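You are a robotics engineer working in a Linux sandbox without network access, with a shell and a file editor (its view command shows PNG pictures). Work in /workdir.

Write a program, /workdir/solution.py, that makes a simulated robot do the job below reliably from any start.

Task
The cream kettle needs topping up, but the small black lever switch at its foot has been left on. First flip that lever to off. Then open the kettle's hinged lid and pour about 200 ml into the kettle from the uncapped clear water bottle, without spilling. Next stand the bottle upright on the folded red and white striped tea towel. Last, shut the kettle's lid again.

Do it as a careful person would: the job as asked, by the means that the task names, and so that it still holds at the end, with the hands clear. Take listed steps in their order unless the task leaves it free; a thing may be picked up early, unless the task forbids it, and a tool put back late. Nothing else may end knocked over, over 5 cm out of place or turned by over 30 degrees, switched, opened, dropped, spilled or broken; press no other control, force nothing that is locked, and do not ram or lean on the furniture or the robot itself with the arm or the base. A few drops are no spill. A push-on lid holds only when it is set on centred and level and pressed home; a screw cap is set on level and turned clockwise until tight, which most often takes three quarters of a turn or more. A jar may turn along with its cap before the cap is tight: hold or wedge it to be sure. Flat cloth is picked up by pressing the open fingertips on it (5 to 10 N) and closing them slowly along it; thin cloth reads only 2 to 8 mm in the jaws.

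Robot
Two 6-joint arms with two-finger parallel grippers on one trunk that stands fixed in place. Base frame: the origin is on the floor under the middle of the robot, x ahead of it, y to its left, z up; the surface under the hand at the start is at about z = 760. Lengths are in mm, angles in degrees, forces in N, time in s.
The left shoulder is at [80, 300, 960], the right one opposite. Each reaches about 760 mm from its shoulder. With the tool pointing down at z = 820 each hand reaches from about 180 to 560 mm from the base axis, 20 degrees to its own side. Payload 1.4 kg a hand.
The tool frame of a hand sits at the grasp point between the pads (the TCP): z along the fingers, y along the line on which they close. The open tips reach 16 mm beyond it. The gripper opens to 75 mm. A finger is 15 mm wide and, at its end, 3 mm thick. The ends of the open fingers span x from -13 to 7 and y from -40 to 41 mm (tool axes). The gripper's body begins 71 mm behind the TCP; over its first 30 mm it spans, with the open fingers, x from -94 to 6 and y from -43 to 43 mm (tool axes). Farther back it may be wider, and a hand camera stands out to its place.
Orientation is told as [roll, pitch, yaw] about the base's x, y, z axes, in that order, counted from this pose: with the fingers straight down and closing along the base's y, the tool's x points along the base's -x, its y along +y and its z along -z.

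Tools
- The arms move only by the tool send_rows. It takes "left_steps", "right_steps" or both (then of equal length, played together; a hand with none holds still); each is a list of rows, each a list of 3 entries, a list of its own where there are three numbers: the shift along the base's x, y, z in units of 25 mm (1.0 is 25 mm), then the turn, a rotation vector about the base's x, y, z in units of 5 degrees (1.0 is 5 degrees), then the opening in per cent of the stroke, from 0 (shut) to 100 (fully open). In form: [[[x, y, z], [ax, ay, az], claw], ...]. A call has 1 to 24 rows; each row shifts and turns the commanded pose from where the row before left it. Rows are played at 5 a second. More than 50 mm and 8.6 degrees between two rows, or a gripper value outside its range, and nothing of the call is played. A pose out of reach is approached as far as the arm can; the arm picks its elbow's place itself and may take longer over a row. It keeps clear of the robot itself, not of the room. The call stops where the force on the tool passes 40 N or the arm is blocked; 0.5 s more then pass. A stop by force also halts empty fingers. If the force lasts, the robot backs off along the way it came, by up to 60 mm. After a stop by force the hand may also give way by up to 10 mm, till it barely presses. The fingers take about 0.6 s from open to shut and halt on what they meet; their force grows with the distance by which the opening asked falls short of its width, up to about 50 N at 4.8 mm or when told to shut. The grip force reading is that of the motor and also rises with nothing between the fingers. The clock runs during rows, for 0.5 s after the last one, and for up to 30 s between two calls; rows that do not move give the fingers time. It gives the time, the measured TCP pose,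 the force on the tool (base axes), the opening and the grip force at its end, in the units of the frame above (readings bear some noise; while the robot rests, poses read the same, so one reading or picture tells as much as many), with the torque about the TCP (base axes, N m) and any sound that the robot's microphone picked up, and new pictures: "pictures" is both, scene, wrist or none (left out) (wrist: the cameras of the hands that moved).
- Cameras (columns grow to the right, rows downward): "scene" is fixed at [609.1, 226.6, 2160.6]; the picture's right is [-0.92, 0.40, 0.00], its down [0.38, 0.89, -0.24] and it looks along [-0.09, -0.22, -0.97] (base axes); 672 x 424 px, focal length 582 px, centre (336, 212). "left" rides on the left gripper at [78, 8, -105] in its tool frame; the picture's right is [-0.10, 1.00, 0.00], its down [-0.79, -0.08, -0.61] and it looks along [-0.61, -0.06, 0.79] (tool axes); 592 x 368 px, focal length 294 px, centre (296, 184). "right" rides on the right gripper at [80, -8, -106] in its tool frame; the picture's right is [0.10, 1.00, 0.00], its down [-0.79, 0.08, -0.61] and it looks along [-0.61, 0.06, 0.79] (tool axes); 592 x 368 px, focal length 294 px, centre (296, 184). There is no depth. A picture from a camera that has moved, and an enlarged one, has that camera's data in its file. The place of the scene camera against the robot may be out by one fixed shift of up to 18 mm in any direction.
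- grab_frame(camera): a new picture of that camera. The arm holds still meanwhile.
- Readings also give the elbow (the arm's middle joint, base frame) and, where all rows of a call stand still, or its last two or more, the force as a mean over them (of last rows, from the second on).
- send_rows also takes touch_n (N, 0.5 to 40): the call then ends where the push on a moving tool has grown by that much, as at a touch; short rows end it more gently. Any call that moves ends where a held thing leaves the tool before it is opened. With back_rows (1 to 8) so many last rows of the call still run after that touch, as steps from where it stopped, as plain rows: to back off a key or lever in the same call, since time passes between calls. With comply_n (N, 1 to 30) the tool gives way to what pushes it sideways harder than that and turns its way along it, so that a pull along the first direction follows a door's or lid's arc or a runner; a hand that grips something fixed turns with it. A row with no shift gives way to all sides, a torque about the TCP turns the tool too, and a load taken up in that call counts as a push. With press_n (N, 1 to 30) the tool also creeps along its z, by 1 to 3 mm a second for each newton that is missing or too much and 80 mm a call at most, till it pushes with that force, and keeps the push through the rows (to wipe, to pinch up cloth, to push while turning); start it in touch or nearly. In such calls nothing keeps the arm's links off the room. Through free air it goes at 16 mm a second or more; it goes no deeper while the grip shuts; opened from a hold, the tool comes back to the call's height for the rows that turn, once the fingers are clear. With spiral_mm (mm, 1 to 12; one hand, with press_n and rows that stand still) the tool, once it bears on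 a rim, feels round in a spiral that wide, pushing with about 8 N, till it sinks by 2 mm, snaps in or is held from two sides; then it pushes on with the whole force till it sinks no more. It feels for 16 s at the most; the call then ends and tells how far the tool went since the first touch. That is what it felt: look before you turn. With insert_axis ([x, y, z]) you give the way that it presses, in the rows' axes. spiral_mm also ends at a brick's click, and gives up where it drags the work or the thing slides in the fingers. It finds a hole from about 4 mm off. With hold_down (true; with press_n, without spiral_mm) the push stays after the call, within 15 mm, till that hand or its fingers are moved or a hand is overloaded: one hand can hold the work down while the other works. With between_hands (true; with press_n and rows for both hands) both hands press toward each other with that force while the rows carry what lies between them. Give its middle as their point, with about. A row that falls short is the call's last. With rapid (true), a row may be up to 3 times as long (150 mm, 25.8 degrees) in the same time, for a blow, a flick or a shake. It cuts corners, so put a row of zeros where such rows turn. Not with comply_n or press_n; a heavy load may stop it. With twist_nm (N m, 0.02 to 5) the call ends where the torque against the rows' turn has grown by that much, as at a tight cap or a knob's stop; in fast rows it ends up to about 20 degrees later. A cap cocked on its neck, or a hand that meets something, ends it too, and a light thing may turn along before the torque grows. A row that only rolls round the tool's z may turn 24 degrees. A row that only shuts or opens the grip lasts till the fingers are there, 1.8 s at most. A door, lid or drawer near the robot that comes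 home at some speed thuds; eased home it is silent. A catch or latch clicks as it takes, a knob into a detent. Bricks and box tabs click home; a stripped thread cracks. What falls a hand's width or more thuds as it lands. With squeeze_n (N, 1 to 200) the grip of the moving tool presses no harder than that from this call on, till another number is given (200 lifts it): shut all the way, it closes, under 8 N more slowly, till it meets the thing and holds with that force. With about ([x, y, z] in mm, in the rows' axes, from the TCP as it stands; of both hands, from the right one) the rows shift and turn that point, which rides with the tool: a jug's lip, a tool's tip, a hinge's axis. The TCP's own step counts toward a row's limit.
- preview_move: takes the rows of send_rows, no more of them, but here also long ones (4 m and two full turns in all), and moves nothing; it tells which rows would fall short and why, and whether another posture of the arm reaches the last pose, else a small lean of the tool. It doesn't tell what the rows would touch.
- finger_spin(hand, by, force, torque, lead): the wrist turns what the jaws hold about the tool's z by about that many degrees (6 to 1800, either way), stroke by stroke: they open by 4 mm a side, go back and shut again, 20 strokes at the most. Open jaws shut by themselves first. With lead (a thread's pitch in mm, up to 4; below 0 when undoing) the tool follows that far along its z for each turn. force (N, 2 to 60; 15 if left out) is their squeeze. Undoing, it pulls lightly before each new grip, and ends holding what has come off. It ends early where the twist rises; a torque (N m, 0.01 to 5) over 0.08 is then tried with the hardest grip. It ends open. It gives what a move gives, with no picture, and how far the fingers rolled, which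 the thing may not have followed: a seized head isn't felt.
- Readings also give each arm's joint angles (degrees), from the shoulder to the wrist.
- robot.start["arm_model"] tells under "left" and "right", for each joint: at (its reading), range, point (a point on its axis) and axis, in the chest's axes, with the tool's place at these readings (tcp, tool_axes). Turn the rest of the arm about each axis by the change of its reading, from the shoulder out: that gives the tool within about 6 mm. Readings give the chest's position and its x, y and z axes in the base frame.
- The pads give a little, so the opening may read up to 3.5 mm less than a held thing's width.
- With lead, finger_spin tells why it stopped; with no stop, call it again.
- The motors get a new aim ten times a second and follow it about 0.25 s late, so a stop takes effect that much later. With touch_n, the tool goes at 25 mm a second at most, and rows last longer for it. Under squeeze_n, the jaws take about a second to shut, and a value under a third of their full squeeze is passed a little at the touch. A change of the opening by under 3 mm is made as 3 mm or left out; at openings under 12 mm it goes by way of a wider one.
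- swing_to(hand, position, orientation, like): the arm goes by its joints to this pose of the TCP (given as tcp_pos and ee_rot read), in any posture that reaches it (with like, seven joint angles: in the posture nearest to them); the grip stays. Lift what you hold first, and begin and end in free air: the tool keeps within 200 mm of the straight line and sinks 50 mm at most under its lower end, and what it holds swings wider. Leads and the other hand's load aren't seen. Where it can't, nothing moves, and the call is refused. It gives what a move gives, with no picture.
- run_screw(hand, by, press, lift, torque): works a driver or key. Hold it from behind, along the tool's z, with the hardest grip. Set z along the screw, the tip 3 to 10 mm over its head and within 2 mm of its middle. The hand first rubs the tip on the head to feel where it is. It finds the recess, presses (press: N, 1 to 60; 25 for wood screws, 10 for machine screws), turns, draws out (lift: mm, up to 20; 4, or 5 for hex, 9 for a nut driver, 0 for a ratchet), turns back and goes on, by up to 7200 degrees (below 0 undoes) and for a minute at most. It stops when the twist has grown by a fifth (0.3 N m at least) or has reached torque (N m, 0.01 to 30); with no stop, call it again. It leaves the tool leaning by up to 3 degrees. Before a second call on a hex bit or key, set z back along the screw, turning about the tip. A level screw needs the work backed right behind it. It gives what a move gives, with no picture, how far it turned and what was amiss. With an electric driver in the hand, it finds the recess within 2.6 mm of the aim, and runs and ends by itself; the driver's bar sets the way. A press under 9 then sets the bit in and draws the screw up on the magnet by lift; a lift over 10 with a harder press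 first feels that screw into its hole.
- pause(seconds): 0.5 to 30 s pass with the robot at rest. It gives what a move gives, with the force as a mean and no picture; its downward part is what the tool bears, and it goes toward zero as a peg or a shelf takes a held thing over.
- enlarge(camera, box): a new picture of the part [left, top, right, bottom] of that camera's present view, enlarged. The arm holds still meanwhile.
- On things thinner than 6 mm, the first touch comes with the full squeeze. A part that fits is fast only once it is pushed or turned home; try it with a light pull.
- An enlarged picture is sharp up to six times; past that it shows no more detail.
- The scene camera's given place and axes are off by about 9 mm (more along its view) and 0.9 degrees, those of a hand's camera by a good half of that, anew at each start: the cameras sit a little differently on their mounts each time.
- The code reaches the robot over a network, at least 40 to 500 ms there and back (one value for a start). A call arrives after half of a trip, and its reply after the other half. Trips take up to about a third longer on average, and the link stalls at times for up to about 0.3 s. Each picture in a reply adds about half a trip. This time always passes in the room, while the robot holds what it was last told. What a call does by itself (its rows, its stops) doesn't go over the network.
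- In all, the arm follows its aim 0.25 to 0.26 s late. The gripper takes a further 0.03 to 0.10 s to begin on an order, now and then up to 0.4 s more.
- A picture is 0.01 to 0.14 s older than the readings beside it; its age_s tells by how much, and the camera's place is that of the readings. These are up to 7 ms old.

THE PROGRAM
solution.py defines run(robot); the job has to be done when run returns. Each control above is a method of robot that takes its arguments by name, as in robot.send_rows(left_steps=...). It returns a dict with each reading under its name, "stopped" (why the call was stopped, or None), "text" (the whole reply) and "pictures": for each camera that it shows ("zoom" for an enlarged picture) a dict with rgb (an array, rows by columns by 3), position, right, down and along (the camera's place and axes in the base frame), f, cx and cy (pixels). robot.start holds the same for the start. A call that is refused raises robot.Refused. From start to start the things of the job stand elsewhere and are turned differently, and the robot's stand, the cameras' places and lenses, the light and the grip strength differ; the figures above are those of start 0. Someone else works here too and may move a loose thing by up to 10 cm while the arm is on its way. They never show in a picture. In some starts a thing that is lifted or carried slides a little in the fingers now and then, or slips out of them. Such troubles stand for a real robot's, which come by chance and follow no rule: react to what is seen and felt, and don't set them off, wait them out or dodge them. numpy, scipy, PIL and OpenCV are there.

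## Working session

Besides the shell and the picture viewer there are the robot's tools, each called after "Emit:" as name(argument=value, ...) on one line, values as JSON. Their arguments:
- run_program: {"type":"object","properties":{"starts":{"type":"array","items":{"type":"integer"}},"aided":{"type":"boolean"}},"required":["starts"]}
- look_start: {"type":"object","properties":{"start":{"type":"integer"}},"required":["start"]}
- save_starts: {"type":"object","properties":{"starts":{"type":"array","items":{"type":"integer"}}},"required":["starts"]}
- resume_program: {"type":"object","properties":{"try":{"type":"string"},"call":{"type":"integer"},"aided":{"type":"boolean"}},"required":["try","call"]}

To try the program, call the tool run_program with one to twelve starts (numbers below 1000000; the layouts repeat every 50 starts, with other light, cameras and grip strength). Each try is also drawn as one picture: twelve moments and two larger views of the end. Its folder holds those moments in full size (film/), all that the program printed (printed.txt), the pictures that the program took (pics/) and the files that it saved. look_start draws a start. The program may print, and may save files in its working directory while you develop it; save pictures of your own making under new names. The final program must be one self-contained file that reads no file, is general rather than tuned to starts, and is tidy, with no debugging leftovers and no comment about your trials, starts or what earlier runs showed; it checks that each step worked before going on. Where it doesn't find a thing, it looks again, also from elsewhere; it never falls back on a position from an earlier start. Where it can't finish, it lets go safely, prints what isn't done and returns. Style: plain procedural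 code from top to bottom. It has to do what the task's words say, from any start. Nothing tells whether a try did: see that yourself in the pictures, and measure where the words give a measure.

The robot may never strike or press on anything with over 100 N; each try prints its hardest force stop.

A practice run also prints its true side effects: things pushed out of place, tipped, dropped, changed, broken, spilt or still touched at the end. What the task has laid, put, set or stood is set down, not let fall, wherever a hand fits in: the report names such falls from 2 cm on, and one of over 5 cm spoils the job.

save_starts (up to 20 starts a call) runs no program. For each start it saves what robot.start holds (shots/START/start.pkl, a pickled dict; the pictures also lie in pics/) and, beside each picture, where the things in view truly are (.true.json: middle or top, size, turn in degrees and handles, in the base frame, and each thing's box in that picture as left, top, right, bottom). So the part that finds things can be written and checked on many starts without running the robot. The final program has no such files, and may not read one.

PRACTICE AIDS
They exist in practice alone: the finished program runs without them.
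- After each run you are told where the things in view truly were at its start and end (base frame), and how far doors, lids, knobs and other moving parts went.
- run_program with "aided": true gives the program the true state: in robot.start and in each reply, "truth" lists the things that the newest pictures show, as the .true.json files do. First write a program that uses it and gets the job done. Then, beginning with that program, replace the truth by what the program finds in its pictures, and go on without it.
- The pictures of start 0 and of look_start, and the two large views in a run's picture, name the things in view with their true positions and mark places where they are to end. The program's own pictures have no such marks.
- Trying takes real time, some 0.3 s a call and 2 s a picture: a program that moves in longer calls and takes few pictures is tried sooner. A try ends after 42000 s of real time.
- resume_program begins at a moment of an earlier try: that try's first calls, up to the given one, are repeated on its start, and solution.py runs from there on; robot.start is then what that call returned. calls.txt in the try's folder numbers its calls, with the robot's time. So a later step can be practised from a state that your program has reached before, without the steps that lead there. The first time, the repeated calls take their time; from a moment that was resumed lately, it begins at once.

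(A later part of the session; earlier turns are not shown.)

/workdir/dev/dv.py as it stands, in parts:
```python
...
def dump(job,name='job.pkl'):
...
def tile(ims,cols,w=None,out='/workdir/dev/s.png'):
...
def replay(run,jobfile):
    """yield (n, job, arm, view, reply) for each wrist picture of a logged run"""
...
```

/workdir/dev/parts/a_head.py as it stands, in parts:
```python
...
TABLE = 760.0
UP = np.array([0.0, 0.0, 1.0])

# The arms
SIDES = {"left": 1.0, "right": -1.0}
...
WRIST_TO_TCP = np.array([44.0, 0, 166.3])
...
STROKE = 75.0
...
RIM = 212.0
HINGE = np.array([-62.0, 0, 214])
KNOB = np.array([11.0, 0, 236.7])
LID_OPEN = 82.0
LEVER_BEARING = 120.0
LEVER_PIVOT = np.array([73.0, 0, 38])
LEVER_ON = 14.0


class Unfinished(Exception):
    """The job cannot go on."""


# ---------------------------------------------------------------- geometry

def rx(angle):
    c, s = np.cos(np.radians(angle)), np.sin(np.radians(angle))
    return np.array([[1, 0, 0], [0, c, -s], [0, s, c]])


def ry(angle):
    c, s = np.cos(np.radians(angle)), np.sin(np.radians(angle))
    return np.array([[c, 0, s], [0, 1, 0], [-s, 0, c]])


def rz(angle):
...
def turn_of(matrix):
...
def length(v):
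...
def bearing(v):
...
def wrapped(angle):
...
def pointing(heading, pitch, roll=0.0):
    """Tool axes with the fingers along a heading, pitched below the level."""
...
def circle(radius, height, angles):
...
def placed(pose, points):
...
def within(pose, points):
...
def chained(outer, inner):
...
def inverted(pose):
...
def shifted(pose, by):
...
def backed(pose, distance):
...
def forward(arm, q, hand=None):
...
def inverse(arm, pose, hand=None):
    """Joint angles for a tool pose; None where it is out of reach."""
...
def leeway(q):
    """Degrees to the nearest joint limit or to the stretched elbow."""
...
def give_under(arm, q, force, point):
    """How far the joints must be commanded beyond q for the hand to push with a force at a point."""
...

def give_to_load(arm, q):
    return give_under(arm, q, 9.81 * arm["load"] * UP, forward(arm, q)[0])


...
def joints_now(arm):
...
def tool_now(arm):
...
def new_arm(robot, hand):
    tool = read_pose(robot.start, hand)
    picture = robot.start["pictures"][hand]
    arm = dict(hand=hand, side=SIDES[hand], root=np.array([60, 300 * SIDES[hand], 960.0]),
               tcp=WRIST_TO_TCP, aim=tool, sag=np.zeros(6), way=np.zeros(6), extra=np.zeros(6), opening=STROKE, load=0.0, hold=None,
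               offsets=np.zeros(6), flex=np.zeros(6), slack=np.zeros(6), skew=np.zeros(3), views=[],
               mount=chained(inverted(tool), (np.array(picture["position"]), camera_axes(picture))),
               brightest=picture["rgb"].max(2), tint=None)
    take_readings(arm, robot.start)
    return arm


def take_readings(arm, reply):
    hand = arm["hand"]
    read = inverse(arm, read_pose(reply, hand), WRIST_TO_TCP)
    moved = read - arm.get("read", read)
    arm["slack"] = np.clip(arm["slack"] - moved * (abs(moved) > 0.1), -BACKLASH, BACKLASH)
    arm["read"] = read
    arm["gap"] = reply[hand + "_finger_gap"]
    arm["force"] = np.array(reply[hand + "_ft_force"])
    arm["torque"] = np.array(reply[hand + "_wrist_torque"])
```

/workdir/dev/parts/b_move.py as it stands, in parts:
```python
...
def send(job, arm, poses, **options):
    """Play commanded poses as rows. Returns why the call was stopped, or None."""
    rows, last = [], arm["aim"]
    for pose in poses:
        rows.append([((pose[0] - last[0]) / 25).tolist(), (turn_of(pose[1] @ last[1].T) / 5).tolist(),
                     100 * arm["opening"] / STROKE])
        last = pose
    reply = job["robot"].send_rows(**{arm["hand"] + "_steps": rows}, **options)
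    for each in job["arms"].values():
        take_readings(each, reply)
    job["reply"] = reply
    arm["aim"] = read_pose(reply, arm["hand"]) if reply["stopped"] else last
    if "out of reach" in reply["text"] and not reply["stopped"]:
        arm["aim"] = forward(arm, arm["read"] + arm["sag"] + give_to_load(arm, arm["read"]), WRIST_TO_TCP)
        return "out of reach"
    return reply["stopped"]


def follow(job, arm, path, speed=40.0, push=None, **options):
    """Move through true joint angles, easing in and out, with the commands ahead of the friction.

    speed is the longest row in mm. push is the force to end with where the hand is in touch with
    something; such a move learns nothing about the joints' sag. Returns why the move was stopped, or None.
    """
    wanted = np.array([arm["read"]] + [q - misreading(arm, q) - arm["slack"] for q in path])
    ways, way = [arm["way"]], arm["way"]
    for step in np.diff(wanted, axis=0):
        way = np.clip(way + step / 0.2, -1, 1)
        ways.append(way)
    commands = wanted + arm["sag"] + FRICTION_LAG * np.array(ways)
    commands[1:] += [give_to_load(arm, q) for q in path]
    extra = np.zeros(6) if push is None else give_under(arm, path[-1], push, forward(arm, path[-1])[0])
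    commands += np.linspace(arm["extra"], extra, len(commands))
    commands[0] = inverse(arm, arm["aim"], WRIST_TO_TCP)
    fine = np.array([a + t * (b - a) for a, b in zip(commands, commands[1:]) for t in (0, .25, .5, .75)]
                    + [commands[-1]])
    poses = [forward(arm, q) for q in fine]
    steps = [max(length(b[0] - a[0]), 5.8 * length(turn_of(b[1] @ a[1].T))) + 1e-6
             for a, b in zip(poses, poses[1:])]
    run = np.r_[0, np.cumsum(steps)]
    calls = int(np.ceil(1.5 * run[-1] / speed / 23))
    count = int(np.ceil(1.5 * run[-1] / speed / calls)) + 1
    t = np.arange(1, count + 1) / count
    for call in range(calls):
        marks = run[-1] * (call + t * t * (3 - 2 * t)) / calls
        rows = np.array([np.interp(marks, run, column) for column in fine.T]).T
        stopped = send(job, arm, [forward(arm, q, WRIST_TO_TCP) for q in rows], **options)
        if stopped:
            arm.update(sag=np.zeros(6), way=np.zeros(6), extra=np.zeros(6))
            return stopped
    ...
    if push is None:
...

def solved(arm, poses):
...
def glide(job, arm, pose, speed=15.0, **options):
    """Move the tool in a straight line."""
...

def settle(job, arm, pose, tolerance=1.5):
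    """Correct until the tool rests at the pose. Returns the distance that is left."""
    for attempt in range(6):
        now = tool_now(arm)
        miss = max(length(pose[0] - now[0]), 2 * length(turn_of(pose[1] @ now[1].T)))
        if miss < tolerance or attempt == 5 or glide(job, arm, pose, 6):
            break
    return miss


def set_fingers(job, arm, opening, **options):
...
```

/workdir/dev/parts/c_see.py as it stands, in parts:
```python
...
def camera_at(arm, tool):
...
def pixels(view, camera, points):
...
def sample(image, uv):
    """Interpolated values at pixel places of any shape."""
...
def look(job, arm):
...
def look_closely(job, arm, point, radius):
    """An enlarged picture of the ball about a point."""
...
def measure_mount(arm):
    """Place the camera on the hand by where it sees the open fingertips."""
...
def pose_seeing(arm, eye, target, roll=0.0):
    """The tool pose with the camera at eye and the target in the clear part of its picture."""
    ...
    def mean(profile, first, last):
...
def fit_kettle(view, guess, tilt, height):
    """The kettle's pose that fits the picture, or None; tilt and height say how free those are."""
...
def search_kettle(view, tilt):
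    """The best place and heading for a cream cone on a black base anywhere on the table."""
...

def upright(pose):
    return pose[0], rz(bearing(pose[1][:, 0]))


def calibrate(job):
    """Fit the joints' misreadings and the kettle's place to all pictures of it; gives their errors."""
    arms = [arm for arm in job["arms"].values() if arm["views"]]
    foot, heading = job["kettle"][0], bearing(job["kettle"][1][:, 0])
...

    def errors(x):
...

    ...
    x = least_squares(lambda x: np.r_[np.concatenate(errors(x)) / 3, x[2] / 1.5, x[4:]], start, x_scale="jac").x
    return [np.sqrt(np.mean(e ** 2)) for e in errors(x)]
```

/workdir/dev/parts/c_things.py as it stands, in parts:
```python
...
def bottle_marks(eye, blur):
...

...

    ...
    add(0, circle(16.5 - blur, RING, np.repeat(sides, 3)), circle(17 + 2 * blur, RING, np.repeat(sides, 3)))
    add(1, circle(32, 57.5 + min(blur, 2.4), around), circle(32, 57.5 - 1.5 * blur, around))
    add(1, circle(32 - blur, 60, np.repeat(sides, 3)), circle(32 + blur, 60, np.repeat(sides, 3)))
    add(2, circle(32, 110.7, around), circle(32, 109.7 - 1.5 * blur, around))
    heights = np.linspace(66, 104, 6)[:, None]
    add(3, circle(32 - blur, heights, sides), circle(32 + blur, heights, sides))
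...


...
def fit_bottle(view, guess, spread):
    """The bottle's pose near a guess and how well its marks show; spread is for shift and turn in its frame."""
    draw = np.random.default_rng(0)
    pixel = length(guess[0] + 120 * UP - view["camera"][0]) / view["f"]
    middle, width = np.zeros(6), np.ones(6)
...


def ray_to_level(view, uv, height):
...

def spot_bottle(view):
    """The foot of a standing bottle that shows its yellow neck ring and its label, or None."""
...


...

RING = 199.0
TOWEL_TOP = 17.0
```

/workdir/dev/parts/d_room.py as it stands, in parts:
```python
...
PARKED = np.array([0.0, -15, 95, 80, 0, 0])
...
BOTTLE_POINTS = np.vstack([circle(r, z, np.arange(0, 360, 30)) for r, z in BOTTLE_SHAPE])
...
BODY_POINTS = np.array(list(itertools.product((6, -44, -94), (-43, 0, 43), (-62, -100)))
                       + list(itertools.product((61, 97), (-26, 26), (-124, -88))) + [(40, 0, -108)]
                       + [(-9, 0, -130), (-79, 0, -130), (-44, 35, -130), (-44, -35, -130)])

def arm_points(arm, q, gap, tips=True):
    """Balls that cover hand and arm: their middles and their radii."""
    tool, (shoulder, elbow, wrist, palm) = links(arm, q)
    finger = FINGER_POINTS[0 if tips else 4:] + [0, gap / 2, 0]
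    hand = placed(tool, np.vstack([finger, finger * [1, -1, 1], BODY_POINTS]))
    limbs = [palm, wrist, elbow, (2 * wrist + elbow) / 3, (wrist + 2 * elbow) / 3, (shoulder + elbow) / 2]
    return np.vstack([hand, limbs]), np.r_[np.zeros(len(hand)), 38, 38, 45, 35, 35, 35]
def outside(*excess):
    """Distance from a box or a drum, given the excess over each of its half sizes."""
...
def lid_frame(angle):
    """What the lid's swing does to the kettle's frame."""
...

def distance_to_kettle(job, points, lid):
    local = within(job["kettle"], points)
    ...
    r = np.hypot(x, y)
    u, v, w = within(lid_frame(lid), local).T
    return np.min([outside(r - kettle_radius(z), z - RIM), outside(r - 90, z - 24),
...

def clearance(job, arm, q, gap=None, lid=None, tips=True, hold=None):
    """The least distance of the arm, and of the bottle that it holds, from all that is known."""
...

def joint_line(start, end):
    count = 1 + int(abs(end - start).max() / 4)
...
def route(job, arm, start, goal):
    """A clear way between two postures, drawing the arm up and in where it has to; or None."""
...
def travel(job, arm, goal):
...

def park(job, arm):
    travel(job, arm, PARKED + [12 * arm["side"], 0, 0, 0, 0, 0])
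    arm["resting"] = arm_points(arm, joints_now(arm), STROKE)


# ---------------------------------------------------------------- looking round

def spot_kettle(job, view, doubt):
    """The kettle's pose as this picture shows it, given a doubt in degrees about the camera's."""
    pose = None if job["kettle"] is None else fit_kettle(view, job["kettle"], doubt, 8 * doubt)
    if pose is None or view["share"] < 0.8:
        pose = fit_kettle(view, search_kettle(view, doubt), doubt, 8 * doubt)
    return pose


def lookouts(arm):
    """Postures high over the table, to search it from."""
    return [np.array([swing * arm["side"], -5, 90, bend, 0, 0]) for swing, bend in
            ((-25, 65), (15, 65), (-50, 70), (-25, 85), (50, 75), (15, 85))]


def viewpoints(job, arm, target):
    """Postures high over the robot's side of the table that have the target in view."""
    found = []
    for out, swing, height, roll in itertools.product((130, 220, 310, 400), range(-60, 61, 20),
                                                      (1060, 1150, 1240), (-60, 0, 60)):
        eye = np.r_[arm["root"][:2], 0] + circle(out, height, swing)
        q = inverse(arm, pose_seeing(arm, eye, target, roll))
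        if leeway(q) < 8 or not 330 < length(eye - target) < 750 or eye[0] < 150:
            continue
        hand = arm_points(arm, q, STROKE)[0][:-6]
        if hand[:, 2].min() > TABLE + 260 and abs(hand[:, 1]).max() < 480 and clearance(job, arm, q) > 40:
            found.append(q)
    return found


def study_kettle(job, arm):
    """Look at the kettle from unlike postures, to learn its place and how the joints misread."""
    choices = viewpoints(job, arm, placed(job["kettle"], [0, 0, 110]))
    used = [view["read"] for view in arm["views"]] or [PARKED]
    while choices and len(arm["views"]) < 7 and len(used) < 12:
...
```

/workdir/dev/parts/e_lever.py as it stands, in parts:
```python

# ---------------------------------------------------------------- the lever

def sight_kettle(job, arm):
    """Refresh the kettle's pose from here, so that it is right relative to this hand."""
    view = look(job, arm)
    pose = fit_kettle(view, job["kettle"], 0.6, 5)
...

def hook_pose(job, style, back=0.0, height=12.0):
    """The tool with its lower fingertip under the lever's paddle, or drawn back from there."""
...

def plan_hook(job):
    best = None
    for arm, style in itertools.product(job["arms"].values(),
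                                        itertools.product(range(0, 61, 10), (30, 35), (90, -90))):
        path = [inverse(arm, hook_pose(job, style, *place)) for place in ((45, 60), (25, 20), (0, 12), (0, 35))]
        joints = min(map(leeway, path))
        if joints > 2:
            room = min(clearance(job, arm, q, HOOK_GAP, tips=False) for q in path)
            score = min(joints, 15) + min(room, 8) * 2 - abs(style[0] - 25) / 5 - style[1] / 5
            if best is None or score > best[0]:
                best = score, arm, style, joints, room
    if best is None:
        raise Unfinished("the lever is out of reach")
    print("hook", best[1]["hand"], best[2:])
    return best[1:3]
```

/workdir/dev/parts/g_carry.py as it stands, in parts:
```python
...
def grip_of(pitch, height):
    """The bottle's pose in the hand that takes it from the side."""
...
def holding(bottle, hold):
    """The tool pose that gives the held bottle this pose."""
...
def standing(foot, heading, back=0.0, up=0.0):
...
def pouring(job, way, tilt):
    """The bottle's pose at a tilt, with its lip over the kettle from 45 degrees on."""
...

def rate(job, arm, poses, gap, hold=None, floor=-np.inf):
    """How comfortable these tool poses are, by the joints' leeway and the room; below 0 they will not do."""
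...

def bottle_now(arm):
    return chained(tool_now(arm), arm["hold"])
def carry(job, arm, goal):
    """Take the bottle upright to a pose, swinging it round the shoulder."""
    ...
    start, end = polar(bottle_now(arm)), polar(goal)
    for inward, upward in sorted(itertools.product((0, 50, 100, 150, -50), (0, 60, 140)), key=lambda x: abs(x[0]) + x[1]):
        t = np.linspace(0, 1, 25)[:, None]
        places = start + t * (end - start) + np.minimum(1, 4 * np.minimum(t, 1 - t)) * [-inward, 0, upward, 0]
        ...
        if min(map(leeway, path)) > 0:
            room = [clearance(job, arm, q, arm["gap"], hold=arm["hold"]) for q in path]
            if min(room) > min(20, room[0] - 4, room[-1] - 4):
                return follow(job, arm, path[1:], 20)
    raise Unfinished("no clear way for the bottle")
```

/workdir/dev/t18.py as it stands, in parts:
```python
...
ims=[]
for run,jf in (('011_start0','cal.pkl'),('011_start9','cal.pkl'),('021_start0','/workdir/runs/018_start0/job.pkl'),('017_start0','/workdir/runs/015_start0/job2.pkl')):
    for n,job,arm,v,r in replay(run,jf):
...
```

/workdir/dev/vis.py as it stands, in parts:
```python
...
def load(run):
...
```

```bash
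cd /workdir/dev; python3 - <<'EOF'
import re
s=open('parts/c_things.py').read()
s=s.replace("circle(32, 57.5 + min(blur, 2.4), around), circle(32, 57.5 - 1.5 * blur, around)","circle(32, 61.6 + min(blur, 2.4), around), circle(32, 61.6 - 1.5 * blur, around)")
s=s.replace("circle(32 - blur, 60, np.repeat(sides, 3)), circle(32 + blur, 60, np.repeat(sides, 3))","circle(32 - blur, 64, np.repeat(sides, 3)), circle(32 + blur, 64, np.repeat(sides, 3))")
s=s.replace("circle(32, 110.7, around), circle(32, 109.7 - 1.5 * blur, around)","circle(32, 111, around), circle(32, 110 - 1.5 * blur, around)")
s=s.replace("np.linspace(66, 104, 6)","np.linspace(70, 106, 6)").replace("RING = 199.0","RING = 198.0")
open('parts/c_things.py','w').write(s)
EOF
python3 t17.py; python3 t15.py
```

```text
021_start0 14 [4.8 0.4 0.9] [-16.1  -1.8  72.9] [-0.1  0.3  0. ] [ 4. 62. 33. 74.] 0.05
021_start0 14 [5.1 0.6 1.1] [-16.3  -1.9  73. ] [-0.   0.2  0. ] [ 4. 63. 32. 74.] 0.05
021_start0 14 [4.7 0.2 0.9] [-16.   -1.8  72.8] [-0.1  0.3  0. ] [ 4. 61. 32. 75.] 0.05
021_start0 22 [6.9 0.2 0.5] [-4.4 -1.3 -2.2] [-0.  -0.1  0. ] [ 0. 36. 37. 25.] 0.05
021_start0 22 [6.9 0.  0.4] [-4.3 -1.3 -2.1] [-0.2 -0.1  0. ] [ 0. 36. 35. 27.] 0.05
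021_start0 22 [7.  0.2 0.5] [-4.3 -1.4 -2.2] [ 0.  -0.1  0. ] [ 0. 35. 36. 26.] 0.05
017_start0 26 [4.2 0.9 0.9] [-26.1   0.5  95.7] [0.2 0.  0. ] [17. 64. 23. 69.] 0.05
017_start0 26 [4.1 1.  0.9] [-26.1   0.5  95.7] [0.2 0.1 0. ] [18. 65. 23. 69.] 0.05
017_start0 26 [3.7 0.8 0.7] [-25.9   0.6  95.5] [0.2 0.1 0. ] [17. 64. 23. 69.] 0.05
017_start0 32 [ 5.9 -0.6  0.6] [-29.7  -2.1  67.7] [-0.1  0.1  0. ] [ 0. 58. 27. 76.] 0.05
017_start0 32 [ 6.5 -0.2  0.8] [-30.  -2.  68.] [-0.  -0.1  0. ] [ 0. 58. 29. 74.] 0.05
017_start0 32 [ 5.9 -0.7  0.6] [-29.7  -2.1  67.7] [-0.1  0.1  0. ] [ 0. 58. 27. 75.] 0.05
017_start0 35 [4.9 1.3 0.4] [-17.9  -0.4  35. ] [0.1 0.2 0. ] [ 0. 52. 35. 76.] 0.05
017_start0 35 [5.2 1.6 0.6] [-18.1  -0.4  35.1] [0.2 0.1 0. ] [ 0. 52. 35. 77.] 0.05
017_start0 35 [5.  1.5 0.5] [-17.9  -0.4  35. ] [0.2 0.2 0. ] [ 0. 51. 35. 76.] 0.05
21l [1, 1, 0] B None [3 0 0 4] T None                | 25l [0, 0, 1] B None [0 0 0 0] T None                | 40l [0, 0, 1] B None [0 0 0 0] T None               
42l [0, 0, 1] B None [9 0 0 0] T [-10  11]           | 44l [0, 0, 1] B None [0 0 0 0] T None                | 50l [0, 0, 1] B None [0 0 0 0] T [-2 10]            
56l [0, 0, 1] B None [0 0 0 0] T None                | 64l [1, 0, 0] B None [7 0 0 0] T None                | 68l [1, 0, 0] B None [9 0 0 0] T None               
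70l [0, 0, 1] B None [0 0 0 0] T [-12   7]           | 95r [1, 1, 0] B None [6 2 1 8] T None                | 99r [0, 1, 0] B [ 5 -2] [4 2 2 8] T None            
101r [1, 0, 0] B None [9 1 3 8] T None               | 103r [1, 0, 0] B None [6 0 0 0] T None               | 119r [1, 0, 0] B None [8 0 2 7] T None              
131r [0, 1, 0] B None [0 5 2 8] T None               | 136r [0, 0, 1] B None [0 0 0 0] T None              
5.627422332763672
7l [0, 0, 1] B None [0 0 0 0] T [-8  8]              | 9l [0, 0, 1] B None [0 0 0 0] T [-8 12]              | 15l [0, 1, 0] B None [4 0 0 9] T None               
17l [1, 0, 1] B None [9 0 0 0] T [-13  11]           | 21l [1, 0, 1] B None [6 1 5 9] T None                | 29l [0, 1, 0] B None [0 1 0 1] T None               
37l [0, 0, 1] B None [0 0 0 0] T None                | 45l [0, 0, 1] B None [0 0 0 0] T None                | 49l [1, 1, 1] B None [2 0 0 7] T [-3 13]            
54l [0, 0, 1] B None [0 0 0 0] T None                | 59l [0, 0, 1] B None [0 0 0 0] T None                | 61l [0, 0, 1] B None [0 0 0 0] T None               
66l [1, 1, 0] B None [1 0 0 8] T None                | 70l [0, 0, 1] B None [2 0 0 2] T None                | 78l [0, 0, 1] B None [ 0  0  0 10] T None           
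94r [0, 0, 1] B None [0 0 0 0] T None                | 101r [1, 1, 0] B [ 3 -2] [8 2 1 5] T None            | 105r [1, 1, 0] B None [8 2 2 5] T None              
107r [1, 1, 0] B [ 2 -3] [8 3 3 6] T None            | 120r [0, 1, 0] B None [0 2 1 7] T None               | 125r [0, 0, 1] B None [0 0 0 0] T None              
131r [1, 1, 1] B [ 0 -2] [9 3 2 7] T None            | 133r [0, 0, 1] B None [0 1 0 0] T None               | 136r [0, 0, 1] B None [0 0 0 0] T None              
139r [0, 0, 1] B None [0 0 0 0] T None               | 143r [0, 0, 1] B None [0 2 0 0] T [ 1 -8]            | 147r [1, 1, 0] B None [7 3 2 8] T None              
5.458507776260376
```

```bash
cd /workdir/dev; cat > t19.py <<'EOF'
from dv import *
Z=[0,4,132,150,170,188,213]; R=[27,31.3,31.3,27.3,19.3,11.5,10.7]
g=np.mgrid[-31.5:32,-31.5:32,2.5:213].reshape(3,-1).T; g=g[np.hypot(g[:,0],g[:,1])<np.interp(g[:,2],Z,R)]
print('cap',len(g)/1e3,'at138',(g[:,2]<138).sum()/1e3)
TH=np.arange(55,100.1,1); H={}
for th in TH:
    h=(g-[10.7,0,213])@ry(th)[2]; H[th]=np.sort(h)[::1000]
print([(int(t),int((H[t]<0).sum())) for t in TH[::2]])
HH=np.array([H[t] for t in TH])
def head(V,th):
    i=np.clip(th-55,0,44.99); a=int(i); f=i-a; v=np.arange(HH.shape[1])
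    return (1-f)*np.interp(V,v,HH[a])+f*np.interp(V,v,HH[a+1])
def sim(V,T,A,k,h0=0,p=2,lag=.3):
    Q=0;mq=0
    for t in np.arange(T[0],T[-1]+1,.02):
        h=max(head(V,np.interp(t-lag,T,A))-h0,0); q=k*h**p; V-=q*.02; mq=max(mq,q)
    return V,mq
T=[505,510.5,511.3,513.1,513.9,515.6,516.6,518.4,519.2,520.6,528,529.5,531]; A=[60,71.6,71.6,74.8,74.8,78,78,81,81,83,83,75,60]
if __name__=='__main__':
  for k in (.1,.2,.4):
    for h0 in (0,2,4): print(k,h0,np.round(sim(412,T,A,k,h0)),[ (t,tuple(np.round(sim(412,[0,1.5,5,6],[t-20,t,t,t-20],k,h0)).astype(int).tolist())) for t in (86,88,90,92)])
  pickle.dump(HH,open('hh.pkl','wb'))
EOF
python3 t19.py; cat > t16.py <<'EOF'
from dv import *
ims=[]
for n,job,arm,v,r in replay('021_start0','/workdir/runs/018_start0/job.pkl'):
    if n in(47,49,52,53,66,67):
        im=np.ascontiguousarray(cv2.resize(v['rgb'],(592,368)).astype(np.uint8))
        cv2.putText(im,f"{n} {arm['hand']}",(5,20),0,.6,(0,255,0),2); ims.append(im)
tile(ims,3,592)
EOF
python3 t16.py
```

```text
cap 505.396 at138 416.668
[(55, 500), (57, 499), (59, 497), (61, 495), (63, 491), (65, 487), (67, 481), (69, 473), (71, 463), (73, 450), (75, 434), (77, 412), (79, 381), (81, 341), (83, 297), (85, 251), (87, 205), (89, 159), (91, 116), (93, 76), (95, 43), (97, 21), (99, 10)]
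0.1 0 [355.   9.] [(86, (343, 28)), (88, (314, 42)), (90, (281, 59)), (92, (245, 75))]
0.1 2 [371.   7.] [(86, (356, 22)), (88, (328, 35)), (90, (297, 49)), (92, (262, 68))]
0.1 4 [385.   5.] [(86, (368, 17)), (88, (342, 29)), (90, (312, 45)), (92, (278, 60))]
0.2 0 [337.  14.] [(86, (312, 52)), (88, (275, 75)), (90, (235, 99)), (92, (193, 126))]
0.2 2 [355.  11.] [(86, (329, 42)), (88, (293, 64)), (90, (254, 90)), (92, (213, 115))]
0.2 4 [373.   8.] [(86, (345, 33)), (88, (311, 53)), (90, (273, 81)), (92, (233, 104))]
0.4 0 [321.  19.] [(86, (283, 92)), (88, (240, 126)), (90, (196, 163)), (92, (151, 189))]
0.4 2 [342.  16.] [(86, (303, 76)), (88, (261, 110)), (90, (217, 147)), (92, (173, 177))]
0.4 4 [361.  13.] [(86, (322, 60)), (88, (281, 94)), (90, (238, 132)), (92, (194, 164))]
```

View /workdir/dev/s.png

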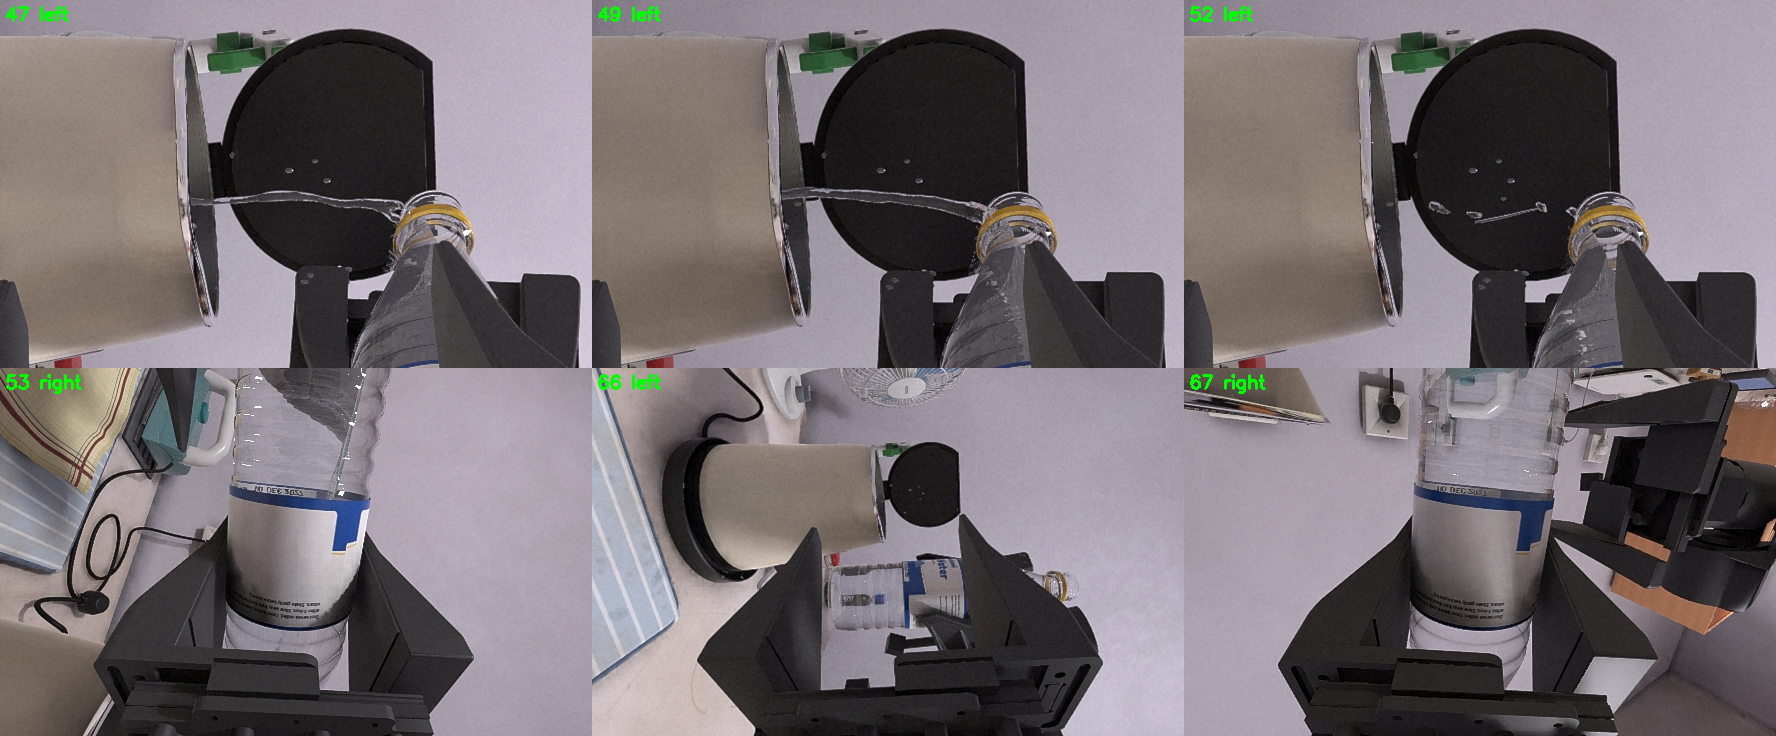

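```bash
cd /workdir/dev; cp -r parts parts_ctx3; python3 - <<'EOF'
def sub(path, old, new):
    s=open(path).read(); assert s.count(old)==1,(path,old,s.count(old)); open(path,'w').write(s.replace(old,new))
sub('parts/a_head.py','''LEVER_ON = 14.0
''','''LEVER_ON = 14.0
HOOK_GAP = 46.0
KNOB_GAP = 42.0

# The bottle, from the middle of its foot, and the towel
RING = 198.0
LIP = np.array([12.0, 0, 213])
BOTTLE_NEAR = 75.0
GRIPS = ((12, 102, 0), (20, 92, 2), (6, 112, 3), (28, 85, 5))  # pitch, height, cost
TOWEL_TOP = 17.0

# Pouring, in grams or ml: what the bottle holds back at each tilt follows from its shape
WANTED = 200.0
BOTTLE_MASS = 58.0
HELD_BACK = (21, 43, 76, 116, 205, 297, 341, 381, 412, 434, 450, 473, 487, 497)
AT_TILT = (97, 95, 93, 91, 87, 83, 81, 79, 77, 75, 73, 69, 65, 59)
STILL_RUNNING = 30.0
''')
sub('parts/a_head.py','''def give_to_load(arm, q):
    return give_under(arm, q, 9.81 * arm["load"] * UP, forward(arm, q)[0])
''','''def give_to_load(arm, q, load):
    return give_under(arm, q, 9.81 * load * UP, forward(arm, q)[0])
''')
sub('parts/a_head.py','''               tcp=WRIST_TO_TCP, aim=tool, sag=np.zeros(6), way=np.zeros(6), extra=np.zeros(6), opening=STROKE, load=0.0, hold=None,
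''','''               tcp=WRIST_TO_TCP, aim=tool, sag=np.zeros(6), way=np.zeros(6), extra=np.zeros(6),
               opening=STROKE, load=0.0, hold=None,
''')
sub('parts/a_head.py','''    arm["force"] = np.array(reply[hand + "_ft_force"])
    arm["torque"] = np.array(reply[hand + "_wrist_torque"])
''','''    arm["resting"] = arm_points(arm, joints_now(arm), arm["gap"], hold=arm["hold"])
''')
sub('parts/b_move.py','''    job["reply"] = reply
''','''    job["clicked"] |= "click" in reply["text"]
''')
sub('parts/b_move.py','''        arm["aim"] = forward(arm, arm["read"] + arm["sag"] + give_to_load(arm, arm["read"]), WRIST_TO_TCP)
''','''        command = arm["read"] + arm["sag"] + give_to_load(arm, arm["read"], arm["load"])
        arm["aim"] = forward(arm, command, WRIST_TO_TCP)
''')
sub('parts/b_move.py','def follow(job, arm, path, speed=40.0, push=None, **options):','def follow(job, arm, path, speed=40.0, push=None, load=None):')
sub('parts/b_move.py','''    speed is the longest row in mm. push is the force to end with where the hand is in touch with
    something; such a move learns nothing about the joints' sag. Returns why the move was stopped, or None.
''','''    speed is the longest row in mm. push is the force to end with where the hand is in touch with
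    something; such a move learns nothing about the joints' sag. load is the mass that the hand bears
    at the end. Returns why the move was stopped, or None.
''')
sub('parts/b_move.py','''    commands[1:] += [give_to_load(arm, q) for q in path]
''','''    loads = np.linspace(arm["load"], arm["load"] if load is None else load, len(commands))[1:]
    commands[1:] += [give_to_load(arm, q, mass) for q, mass in zip(path, loads)]
    arm["load"] = loads[-1]
''')
sub('parts/b_move.py','for q in rows], **options)','for q in rows])')
sub('parts/b_move.py','''def settle(job, arm, pose, tolerance=1.5):
    """Correct until the tool rests at the pose. Returns the distance that is left."""
    for attempt in range(6):
        now = tool_now(arm)
        miss = max(length(pose[0] - now[0]), 2 * length(turn_of(pose[1] @ now[1].T)))
        if miss < tolerance or attempt == 5 or glide(job, arm, pose, 6):
            break
    return miss
''','''def reach(job, arm, pose, speed=10.0, tolerance=1.5):
    """Glide to a pose and correct until the tool rests there. Returns whether it came near."""
    for attempt in range(6):
        now = tool_now(arm)
        miss = max(length(pose[0] - now[0]), 2 * length(turn_of(pose[1] @ now[1].T)))
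        if miss < tolerance or attempt == 5 or glide(job, arm, pose, speed if attempt == 0 else 6):
            break
    return miss < tolerance + 4
''')
sub('parts/c_see.py','''def upright(pose):''','''def silhouette(job, view, points):
    """1 inside the outline of a convex part of the kettle."""
    corners = np.round(16 * pixels(view, view["camera"], placed(job["kettle"], points)) - 8).astype(np.int32)
    return cv2.fillConvexPoly(np.zeros(view["dark"].shape, np.uint8), cv2.convexHull(corners), 1, shift=4)


def angle_shown(job, view, parts_at, angles, behind):
    """The angle at which a black moving thing best covers what is dark, away from what lies behind it."""
    evidence = (view["dark"] - 0.5) * view["free"] * (1 - silhouette(job, view, behind))
    return max(angles, key=lambda angle: (evidence * np.max([silhouette(job, view, part)
                                                             for part in parts_at(angle)], 0)).sum())


def upright(pose):''')
s=open('parts/c_things.py').read()
s=s[:s.index('def spot_bottle')]+'''def spot_bottle(job, arm, view):
    """The foot of a standing bottle that shows its yellow neck ring and, enlarged, its label; or None."""
    gold = ((view["yellow"] > 0.4) & (view["red"] > -0.05) & (view["free"] > 0)).astype(np.uint8)
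    likely = []
    for left, top, wide, high, _ in cv2.connectedComponentsWithStats(cv2.dilate(gold, np.ones((3, 3))))[2][1:]:
        neck = ray_to_level(view, np.array([left + wide / 2, top + high / 2]), TABLE + RING)
        size = max(wide, high) * within(view["camera"], neck)[2] / view["f"]
        if 15 < size < 55 and 60 < neck[0] < 850 and abs(neck[1]) < 750:
            guess = neck - RING * UP, rz(bearing(neck - view["camera"][0]))
            likely.append(fit_bottle(view, guess, [20, 6, 3, 0.5, 0.5, 0]))
    for pose, shown in sorted(likely, key=lambda entry: -entry[1][:3].sum())[:3]:
        if shown[0] > 0.2:
            close = look_closely(job, arm, pose[0] + 130 * UP, 100)
            pose, shown = fit_bottle(close, pose, [15, 4, 3, 0.5, 0.5, 0])
            if shown[0] > 0.2 and shown[1] > 0.25:
                return np.r_[pose[0][:2], TABLE]
    return None


def spot_towel(job, arm, view):
    """The middle of the top of the red and white towel, or None unless it shows whole."""
    cell, corner = 3.0, np.array([60, -600])
    x, y = np.meshgrid(np.arange(230), np.arange(420))
    grid = np.dstack([corner + cell * np.dstack([x, y]), np.full(x.shape, TABLE + TOWEL_TOP / 2)])
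    uv = pixels(view, view["camera"], grid)
    red = (sample(view["red"], uv) > 0.65) & (sample(view["yellow"], uv) < 0.3) & (sample(view["free"], uv) > 0.5)
    red = cv2.medianBlur(red.astype(np.uint8), 3)
    count, labels = cv2.connectedComponents(cv2.dilate(red, np.ones((13, 13))))
    for label in range(1, count):
        cells = np.argwhere((labels == label) & (red > 0))[:, ::-1].astype(np.float32)
        middle, sides, _ = cv2.minAreaRect(cells)
        if 130 < cell * min(sides) and cell * max(sides) < 200 and len(cells) > 0.2 * sides[0] * sides[1]:
            return np.r_[corner + cell * np.array(middle), TABLE + TOWEL_TOP]
    return None
'''
s=s.replace('''    draw = np.random.default_rng(0)
''','''    draw, spread = np.random.default_rng(0), np.array(spread)
''')
open('parts/c_things.py','w').write(s)

s=open('parts/d_room.py').read()
s=s[:s.index('def park(job')]+'''def park(job, arm):
    travel(job, arm, PARKED + [12 * arm["side"], 0, 0, 0, 0, 0])


# ---------------------------------------------------------------- looking round

def spot_kettle(job, view, doubt):
    """The kettle's pose as this picture shows it, given a doubt in degrees about the camera's."""
    pose = None if job["kettle"] is None else fit_kettle(view, job["kettle"], doubt, 8 * doubt)
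    if pose is None or view["share"] < 0.8:
        pose = fit_kettle(view, search_kettle(view, doubt), doubt, 8 * doubt)
    return pose


def viewpoints(job, arm, target, nearest, farthest):
    """Postures clear of everything that have the target in view from between two distances."""
    found = []
    for out, swing, height, roll in itertools.product((130, 210, 290, 370, 450, 530), range(-60, 61, 15),
                                                      (900, 980, 1060, 1150, 1240), (-70, 0, 70)):
        eye = np.r_[arm["root"][:2], 0] + circle(out, height, swing)
        if nearest < length(eye - target) < farthest and eye[0] > 150 and abs(eye[1]) < 430:
            q = inverse(arm, pose_seeing(arm, eye, target, roll))
            if leeway(q) > 6 and clearance(job, arm, q, STROKE) > 45:
                found.append(q)
    return found


def unlike(postures, others):
    """How far each posture is from the nearest of the others."""
    return length((np.array(postures)[:, None] - others) * [1, 1, 1, 1, 1, 0.5]).min(1)


def tour(job, arm, postures, count):
    """Go to the first few postures that are unlike each other, and yield a picture from each."""
    visited = []
    for q in postures:
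        fresh = not visited or unlike([q], visited)[0] > 25
        if len(visited) < count and fresh and route(job, arm, joints_now(arm), q) is not None:
            visited.append(q)
            travel(job, arm, q)
            yield look(job, arm)


def study_kettle(job, arm, count, nearest, farthest):
    """Look at the kettle from unlike postures, to learn its place and how the joints misread."""
    choices = viewpoints(job, arm, placed(job["kettle"], [0, 0, 110]), nearest, farthest)
    used = [view["read"] for view in arm["views"]] or [PARKED]
    for _ in range(count + 4):
        if len(arm["views"]) >= count or not choices:
            break
        used.append(choices.pop(int(np.argmax(unlike(choices, used)))))
        for view in tour(job, arm, used[-1:], 1):
            if spot_kettle(job, view, 5 if len(arm["views"]) < 3 else 2) is not None:
                arm["views"].append(view)
                measure_mount(arm)
                calibrate(job)
    park(job, arm)


def find_kettle(job):
    for swing, bend in ((-25, 65), (15, 65), (-50, 70), (-25, 85), (15, 85), (45, 75)):
        for arm in job["arms"].values():
            travel(job, arm, np.array([swing * arm["side"], -5, 90, bend, 0, 0]))
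            view = look(job, arm)
            pose = spot_kettle(job, view, 5)
            if pose is not None:
                job["kettle"] = upright(pose)
                arm["views"].append(view)
                calibrate(job)
                return arm
            park(job, arm)
    raise Unfinished("the kettle was not found")


def find(job, name):
    """Search for the bottle or the towel with the free hands, first where it was last seen."""
    spot, height, slope = (spot_bottle, 130, 25) if name == "bottle" else (spot_towel, 0, 70)
    places = [(400, 0), (350, 300), (350, -300), (600, 150), (600, -150), (180, 520), (180, -520)]
    for place in ([] if job[name] is None else [job[name][:2]]) + places:
        target = np.r_[place, TABLE + height]
        options = []
        for arm in job["arms"].values():
            def misfit(q):
                eye = camera_at(arm, forward(arm, q))[0] - target
                return abs(bearing([length(eye[:2]), eye[2]]) - slope) + abs(length(eye) - 400) / 10 + abs(q[5]) / 5

            if arm["hold"] is None:
                postures = sorted((q for q in viewpoints(job, arm, target, 300, 650)
                                   if arm_points(arm, q, STROKE)[0][:-6, 2].min() > TABLE + 240), key=misfit)
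                options += [(misfit(q), arm, postures) for q in postures[:1]]
        for _, arm, postures in sorted(options, key=lambda option: option[0]):
            found = next((seen for view in tour(job, arm, postures, 2)
                          if (seen := spot(job, arm, view)) is not None), None)
            if found is not None:
                job[name] = found
            park(job, arm)
            if found is not None:
                return
    raise Unfinished("the %s was not found" % name)


def survey(job):
    arms = list(job["arms"].values())
    for arm in arms:
        if glide(job, arm, shifted(tool_now(arm), 125 * UP), 40):
            raise Unfinished("the %s arm cannot rise" % arm["hand"])
        park(job, arm)
    finder = find_kettle(job)
    for arm in sorted(arms, key=lambda arm: arm is not finder):
        study_kettle(job, arm, 6, 330, 750)
    find(job, "bottle")
    find(job, "towel")
    for arm in arms:
        study_kettle(job, arm, 14, 250, 520)


def sight_kettle(job, arm, near):
    """Refresh the kettle's pose with this hand, from a posture like the one given."""
    for _ in range(3):
        postures = viewpoints(job, arm, placed(job["kettle"], [0, 0, 110]), 250, 480)
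        for view in tour(job, arm, sorted(postures, key=lambda q: unlike([q], [near])[0]), 4):
            pose = spot_kettle(job, view, 0.3)
            if pose is not None:
                moved = length(pose[0] - job["kettle"][0])
                job["kettle"] = pose
                if moved < 15:
                    return
                break
    raise Unfinished("the %s hand cannot see the kettle" % arm["hand"])
'''
s=s.replace('''def arm_points(arm, q, gap, tips=True):
    """Balls that cover hand and arm: their middles and their radii."""
''','''def arm_points(arm, q, gap, tips=True, hold=None):
    """Balls that cover the held bottle, the hand and, as the last six, the arm: middles and radii."""
''').replace('''    hand = placed(tool, np.vstack([finger, finger * [1, -1, 1], BODY_POINTS]))
''','''    held = BOTTLE_POINTS[:0] if hold is None else placed(hold, BOTTLE_POINTS)
    hand = placed(tool, np.vstack([held, finger, finger * [1, -1, 1], BODY_POINTS]))
''')
a=s.index('def clearance'); b=s.index('def joint_line')
s=s[:a]+'''def clearance(job, arm, q, gap=None, tips=True):
    """The least distance of the arm, and of the bottle that it holds, from all else.

    Other things may stand anywhere on the table but round the things of the job, so the hand
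    comes low only there, and only once it is known where the bottle is.
    """
    points, radii = arm_points(arm, q, arm["opening"] if gap is None else gap, tips, arm["hold"])
    x, y, z = points.T
    gaps = [outside(abs(x - 47) - 123, abs(y) - 430, abs(z - 828) - 28)]
    room = [z - TABLE - 200]
    if job["kettle"] is not None:
        gaps.append(distance_to_kettle(job, points))
    if job["bottle"] is not None:
        places = [job["kettle"][0], job["bottle"]] + ([] if job["towel"] is None else [job["towel"]])
        room += [radius - length((points - place)[:, :2]) for place, radius in zip(places, (310, 250, 250))]
        if all(each["hold"] is None for each in (arm, other_arm(job, arm))):
            u, v, w = (points - job["bottle"]).T
            gaps += [outside(np.hypot(u, v) - 32, w - 150), outside(np.hypot(u, v) - 18, w - 213)]
    theirs, sizes = other_arm(job, arm)["resting"]
    bare = 0 if arm["hold"] is None else len(BOTTLE_POINTS)
    return min((np.min(gaps, 0) - radii).min(), np.max(room, 0)[:-6].min(), (z - radii)[bare:].min() - TABLE - 12,
               (length(points[:, None] - theirs) - radii[:, None] - sizes).min() - 25)


def other_arm(job, arm):
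    return job["arms"]["left" if arm["hand"] == "right" else "right"]


'''+s[b:]
s=s.replace('def distance_to_kettle(job, points, lid):','def distance_to_kettle(job, points):').replace('within(lid_frame(lid), local)','within(lid_frame(job["lid"]), local)')
open('parts/d_room.py','w').write(s)

sub('parts/c_see.py','''def calibrate(job):
    """Fit the joints' misreadings and the kettle's place to all pictures of it; gives their errors."""
''','''def calibrate(job):
    """Fit the joints' misreadings and the kettle's place to all pictures of it that agree."""
''')
sub('parts/c_see.py','''    return [np.sqrt(np.mean(e ** 2)) for e in errors(x)]
''','''    misfits = [np.sqrt(np.mean(e ** 2)) for e in errors(x)]
    if max(misfits) > 1.5 and len(misfits) > 3:
        worst = [view for arm in arms for view in arm["views"]][int(np.argmax(misfits))]
        for arm in arms:
            arm["views"] = [view for view in arm["views"] if view is not worst]
        calibrate(job)
''')

s=open('parts/e_lever.py').read()
s='''

# ---------------------------------------------------------------- the lever

'''+s[s.index('def hook_pose'):s.index('def plan_hook')]+'''def plan_hook(job):
    """The arm and the way of holding its hand that reach the lever best."""
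    best = -np.inf, None
    for arm, style in itertools.product(job["arms"].values(),
                                        itertools.product(range(0, 61, 10), (33,), (90, -90))):
        path = [inverse(arm, hook_pose(job, style, *place)) for place in ((45, 60), (25, 20), (0, 12), (0, 35))]
        joints = min(map(leeway, path))
        if joints > 2:
            room = min(clearance(job, arm, q, HOOK_GAP, tips=False) for q in path)
            score = min(joints, 15) + min(room, 8) * 2 - abs(style[0] - 20) / 4
            best = max(best, (score, (arm, style)), key=lambda entry: entry[0])
    if best[1] is None:
        raise Unfinished("the lever is out of reach")
    return best[1]


def lever_angle(job, arm):
    """How far the lever is pressed down, as this hand sees it."""
    paddle = np.array(list(itertools.product((24, 57), (-13, 13), (-3.5, 3.5))))
    view = look_closely(job, arm, placed(job["kettle"], circle(110, 32, LEVER_BEARING)), 45)
    base = circle(91, np.array([[0], [33]]), np.arange(0, 360, 10)).reshape(-1, 3)
    return angle_shown(job, view, lambda angle: [(LEVER_PIVOT + paddle @ ry(angle).T) @ rz(LEVER_BEARING).T],
                       np.arange(-4, LEVER_ON + 5), base)


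def pinch_lever(job, arm, style):
    """Squeeze the paddle between slanted fingertips: that turns it up without tipping the light kettle."""
    set_fingers(job, arm, HOOK_GAP)
    travel(job, arm, solved(arm, [hook_pose(job, style, 45, 60)])[0])
    if reach(job, arm, hook_pose(job, style, 25, 24), 15, 2):
        glide(job, arm, hook_pose(job, style), 8, push=NO_PUSH)
        glide(job, arm, hook_pose(job, style), 10, push=2 * UP)
        job["clicked"] = False
        for force in (8, 22, 30, 40, 50, 200):
            if not job["clicked"]:
                set_fingers(job, arm, 0, squeeze_n=force)
        glide(job, arm, hook_pose(job, style, 0, 20), 30, push=NO_PUSH)
        set_fingers(job, arm, HOOK_GAP, squeeze_n=200)
        glide(job, arm, hook_pose(job, style, 30, 28))
    glide(job, arm, hook_pose(job, style, 45, 60))
    set_fingers(job, arm, STROKE)


def switch_off(job):
    arm, style = plan_hook(job)
    near = inverse(arm, hook_pose(job, style, 45, 60))
    sight_kettle(job, arm, near)
    for _ in range(3):
        pinch_lever(job, arm, style)
        sight_kettle(job, arm, near)
        if lever_angle(job, arm) < LEVER_ON / 2:
            park(job, arm)
            return
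    raise Unfinished("the lever stays on")
'''
open('parts/e_lever.py','w').write(s)
sub('parts/a_head.py','''UP = np.array([0.0, 0.0, 1.0])
''','''UP = np.array([0.0, 0.0, 1.0])
NO_PUSH = np.zeros(3)
''')

open('parts/f_lid.py','w').write('''

# ---------------------------------------------------------------- the lid

def knob_pose(job, heading, angle, lead=0.0, back=0.0, up=0.0):
    """The tool gripping the knob low and deep, turned ahead of the lid by lead; or drawn back from there."""
    axes = ry(-lead) @ pointing(heading, 3)
    on_lid = KNOB + up * UP + axes @ [6, 0, 6 - back], axes
    return chained(job["kettle"], chained(lid_frame(angle), on_lid))


def plan_knob(job):
    """The arm, and the heading of its hand, that follow the knob best through the lid's swing."""
    best = -np.inf, None
    for arm, size, sign in itertools.product(job["arms"].values(), range(60, 111, 5), (-1, 1)):
        joints = min(leeway(inverse(arm, knob_pose(job, sign * size, angle, back=back)))
                     for angle, back in ((0, 55), (0, 0), (30, 0), (60, 0), (LID_OPEN, 0), (LID_OPEN, 55)))
        if joints > -2:
            score = min(joints, 12) - abs(size - 78) / 4
            best = max(best, (score, (arm, sign * size)), key=lambda entry: entry[0])
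    if best[1] is None:
        raise Unfinished("the lid's knob is out of reach")
    return best[1]


def lid_angle(job, arm):
    """How far the lid is open, as this hand sees it."""
    around = np.arange(0, 360, 10)
    disc = np.vstack([circle(61, 213, around), circle(58, 218, around), circle(35, 224, around)])
    disc[:, 0] = np.minimum(disc[:, 0], 48)
    knob = KNOB + np.vstack([circle(12, 0, around), circle(8, 5, around), circle(6, -12, around)])
    view = look_closely(job, arm, placed(job["kettle"], [0, 0, 250]), 100)
    angles = np.r_[-2:8:0.5, 8:LID_OPEN + 5:2]
    return angle_shown(job, view, lambda angle: [placed(lid_frame(angle), part) for part in (disc, knob)],
                       angles, circle(60, RIM, around))


def grip_knob(job, arm, heading):
    set_fingers(job, arm, KNOB_GAP)
    travel(job, arm, solved(arm, [knob_pose(job, heading, job["lid"], back=55, up=8)])[0])
    if (reach(job, arm, knob_pose(job, heading, job["lid"], back=35, up=6), tolerance=2.5)
            and reach(job, arm, knob_pose(job, heading, job["lid"]), 8)):
        set_fingers(job, arm, 0, squeeze_n=200)
    return 15 < arm["gap"] < 28


def leave_knob(job, arm, heading):
    set_fingers(job, arm, KNOB_GAP)
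    glide(job, arm, knob_pose(job, heading, job["lid"], back=5, up=5), 8)
    glide(job, arm, knob_pose(job, heading, job["lid"], back=55, up=8))
    set_fingers(job, arm, STROKE)


def knob_held_at(job, arm):
    """The lid's angle that the hand's place stands for, and how far the hand is off the knob's arc."""
    now = within(job["kettle"], placed(tool_now(arm), [-6, 0, -6]))[::2] - HINGE[::2]
    shut = (KNOB - HINGE)[::2]
    return bearing(now) - bearing(shut), length(now) - length(shut)


def swing_lid(job, arm, heading, goal, lead=0.0):
    angles = np.linspace(job["lid"], goal, 12)
    path = [knob_pose(job, heading, angle, ahead) for angle, ahead in zip(angles, np.linspace(lead, 0, 12))]
    follow(job, arm, solved(arm, path[1:]), 8, push=NO_PUSH)
    job["lid"] = np.clip(knob_held_at(job, arm)[0], 0, LID_OPEN)


def undo_catch(job, arm, heading):
    """Twist and lift the knob ever harder, leaning against the kettle's tipping, until the lid gives."""
    before = np.array(knob_held_at(job, arm))
    for step in range(1, 9):
        push = job["kettle"][1] @ [min(0.3 + 0.4 * step, 2), 0, min(1.2 + 0.3 * step, 3)]
        glide(job, arm, knob_pose(job, heading, 0, 4 * step), 8, push=push)
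        angle, astray = knob_held_at(job, arm) - before
        if arm["gap"] < 15 or astray < -15:
            break
        if angle > 4 and astray > -3:
            job["lid"] = angle
            return True
    glide(job, arm, knob_pose(job, heading, 0), 8, push=NO_PUSH)
    return False


def sight_lid(job, arm, heading):
    sight_kettle(job, arm, inverse(arm, knob_pose(job, heading, 0, back=55)))
    job["lid"] = np.clip(lid_angle(job, arm), 0, LID_OPEN)


def open_lid(job):
    arm, heading = plan_knob(job)
    sight_lid(job, arm, heading)
    for _ in range(3):
        if grip_knob(job, arm, heading) and (job["lid"] > 6 or undo_catch(job, arm, heading)):
            swing_lid(job, arm, heading, LID_OPEN + 1)
        leave_knob(job, arm, heading)
        sight_lid(job, arm, heading)
        if job["lid"] > LID_OPEN - 7:
            park(job, arm)
            return
    raise Unfinished("the lid does not stay open")


def shut_lid(job):
    arm, heading = plan_knob(job)
    sight_lid(job, arm, heading)
    for _ in range(3):
        job["clicked"] = False
        if grip_knob(job, arm, heading):
            swing_lid(job, arm, heading, 1)
            for force in (2, 4, 7, 11, 16):
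                if not job["clicked"] and arm["gap"] > 15:
                    glide(job, arm, knob_pose(job, heading, 0), 15, push=-force * UP)
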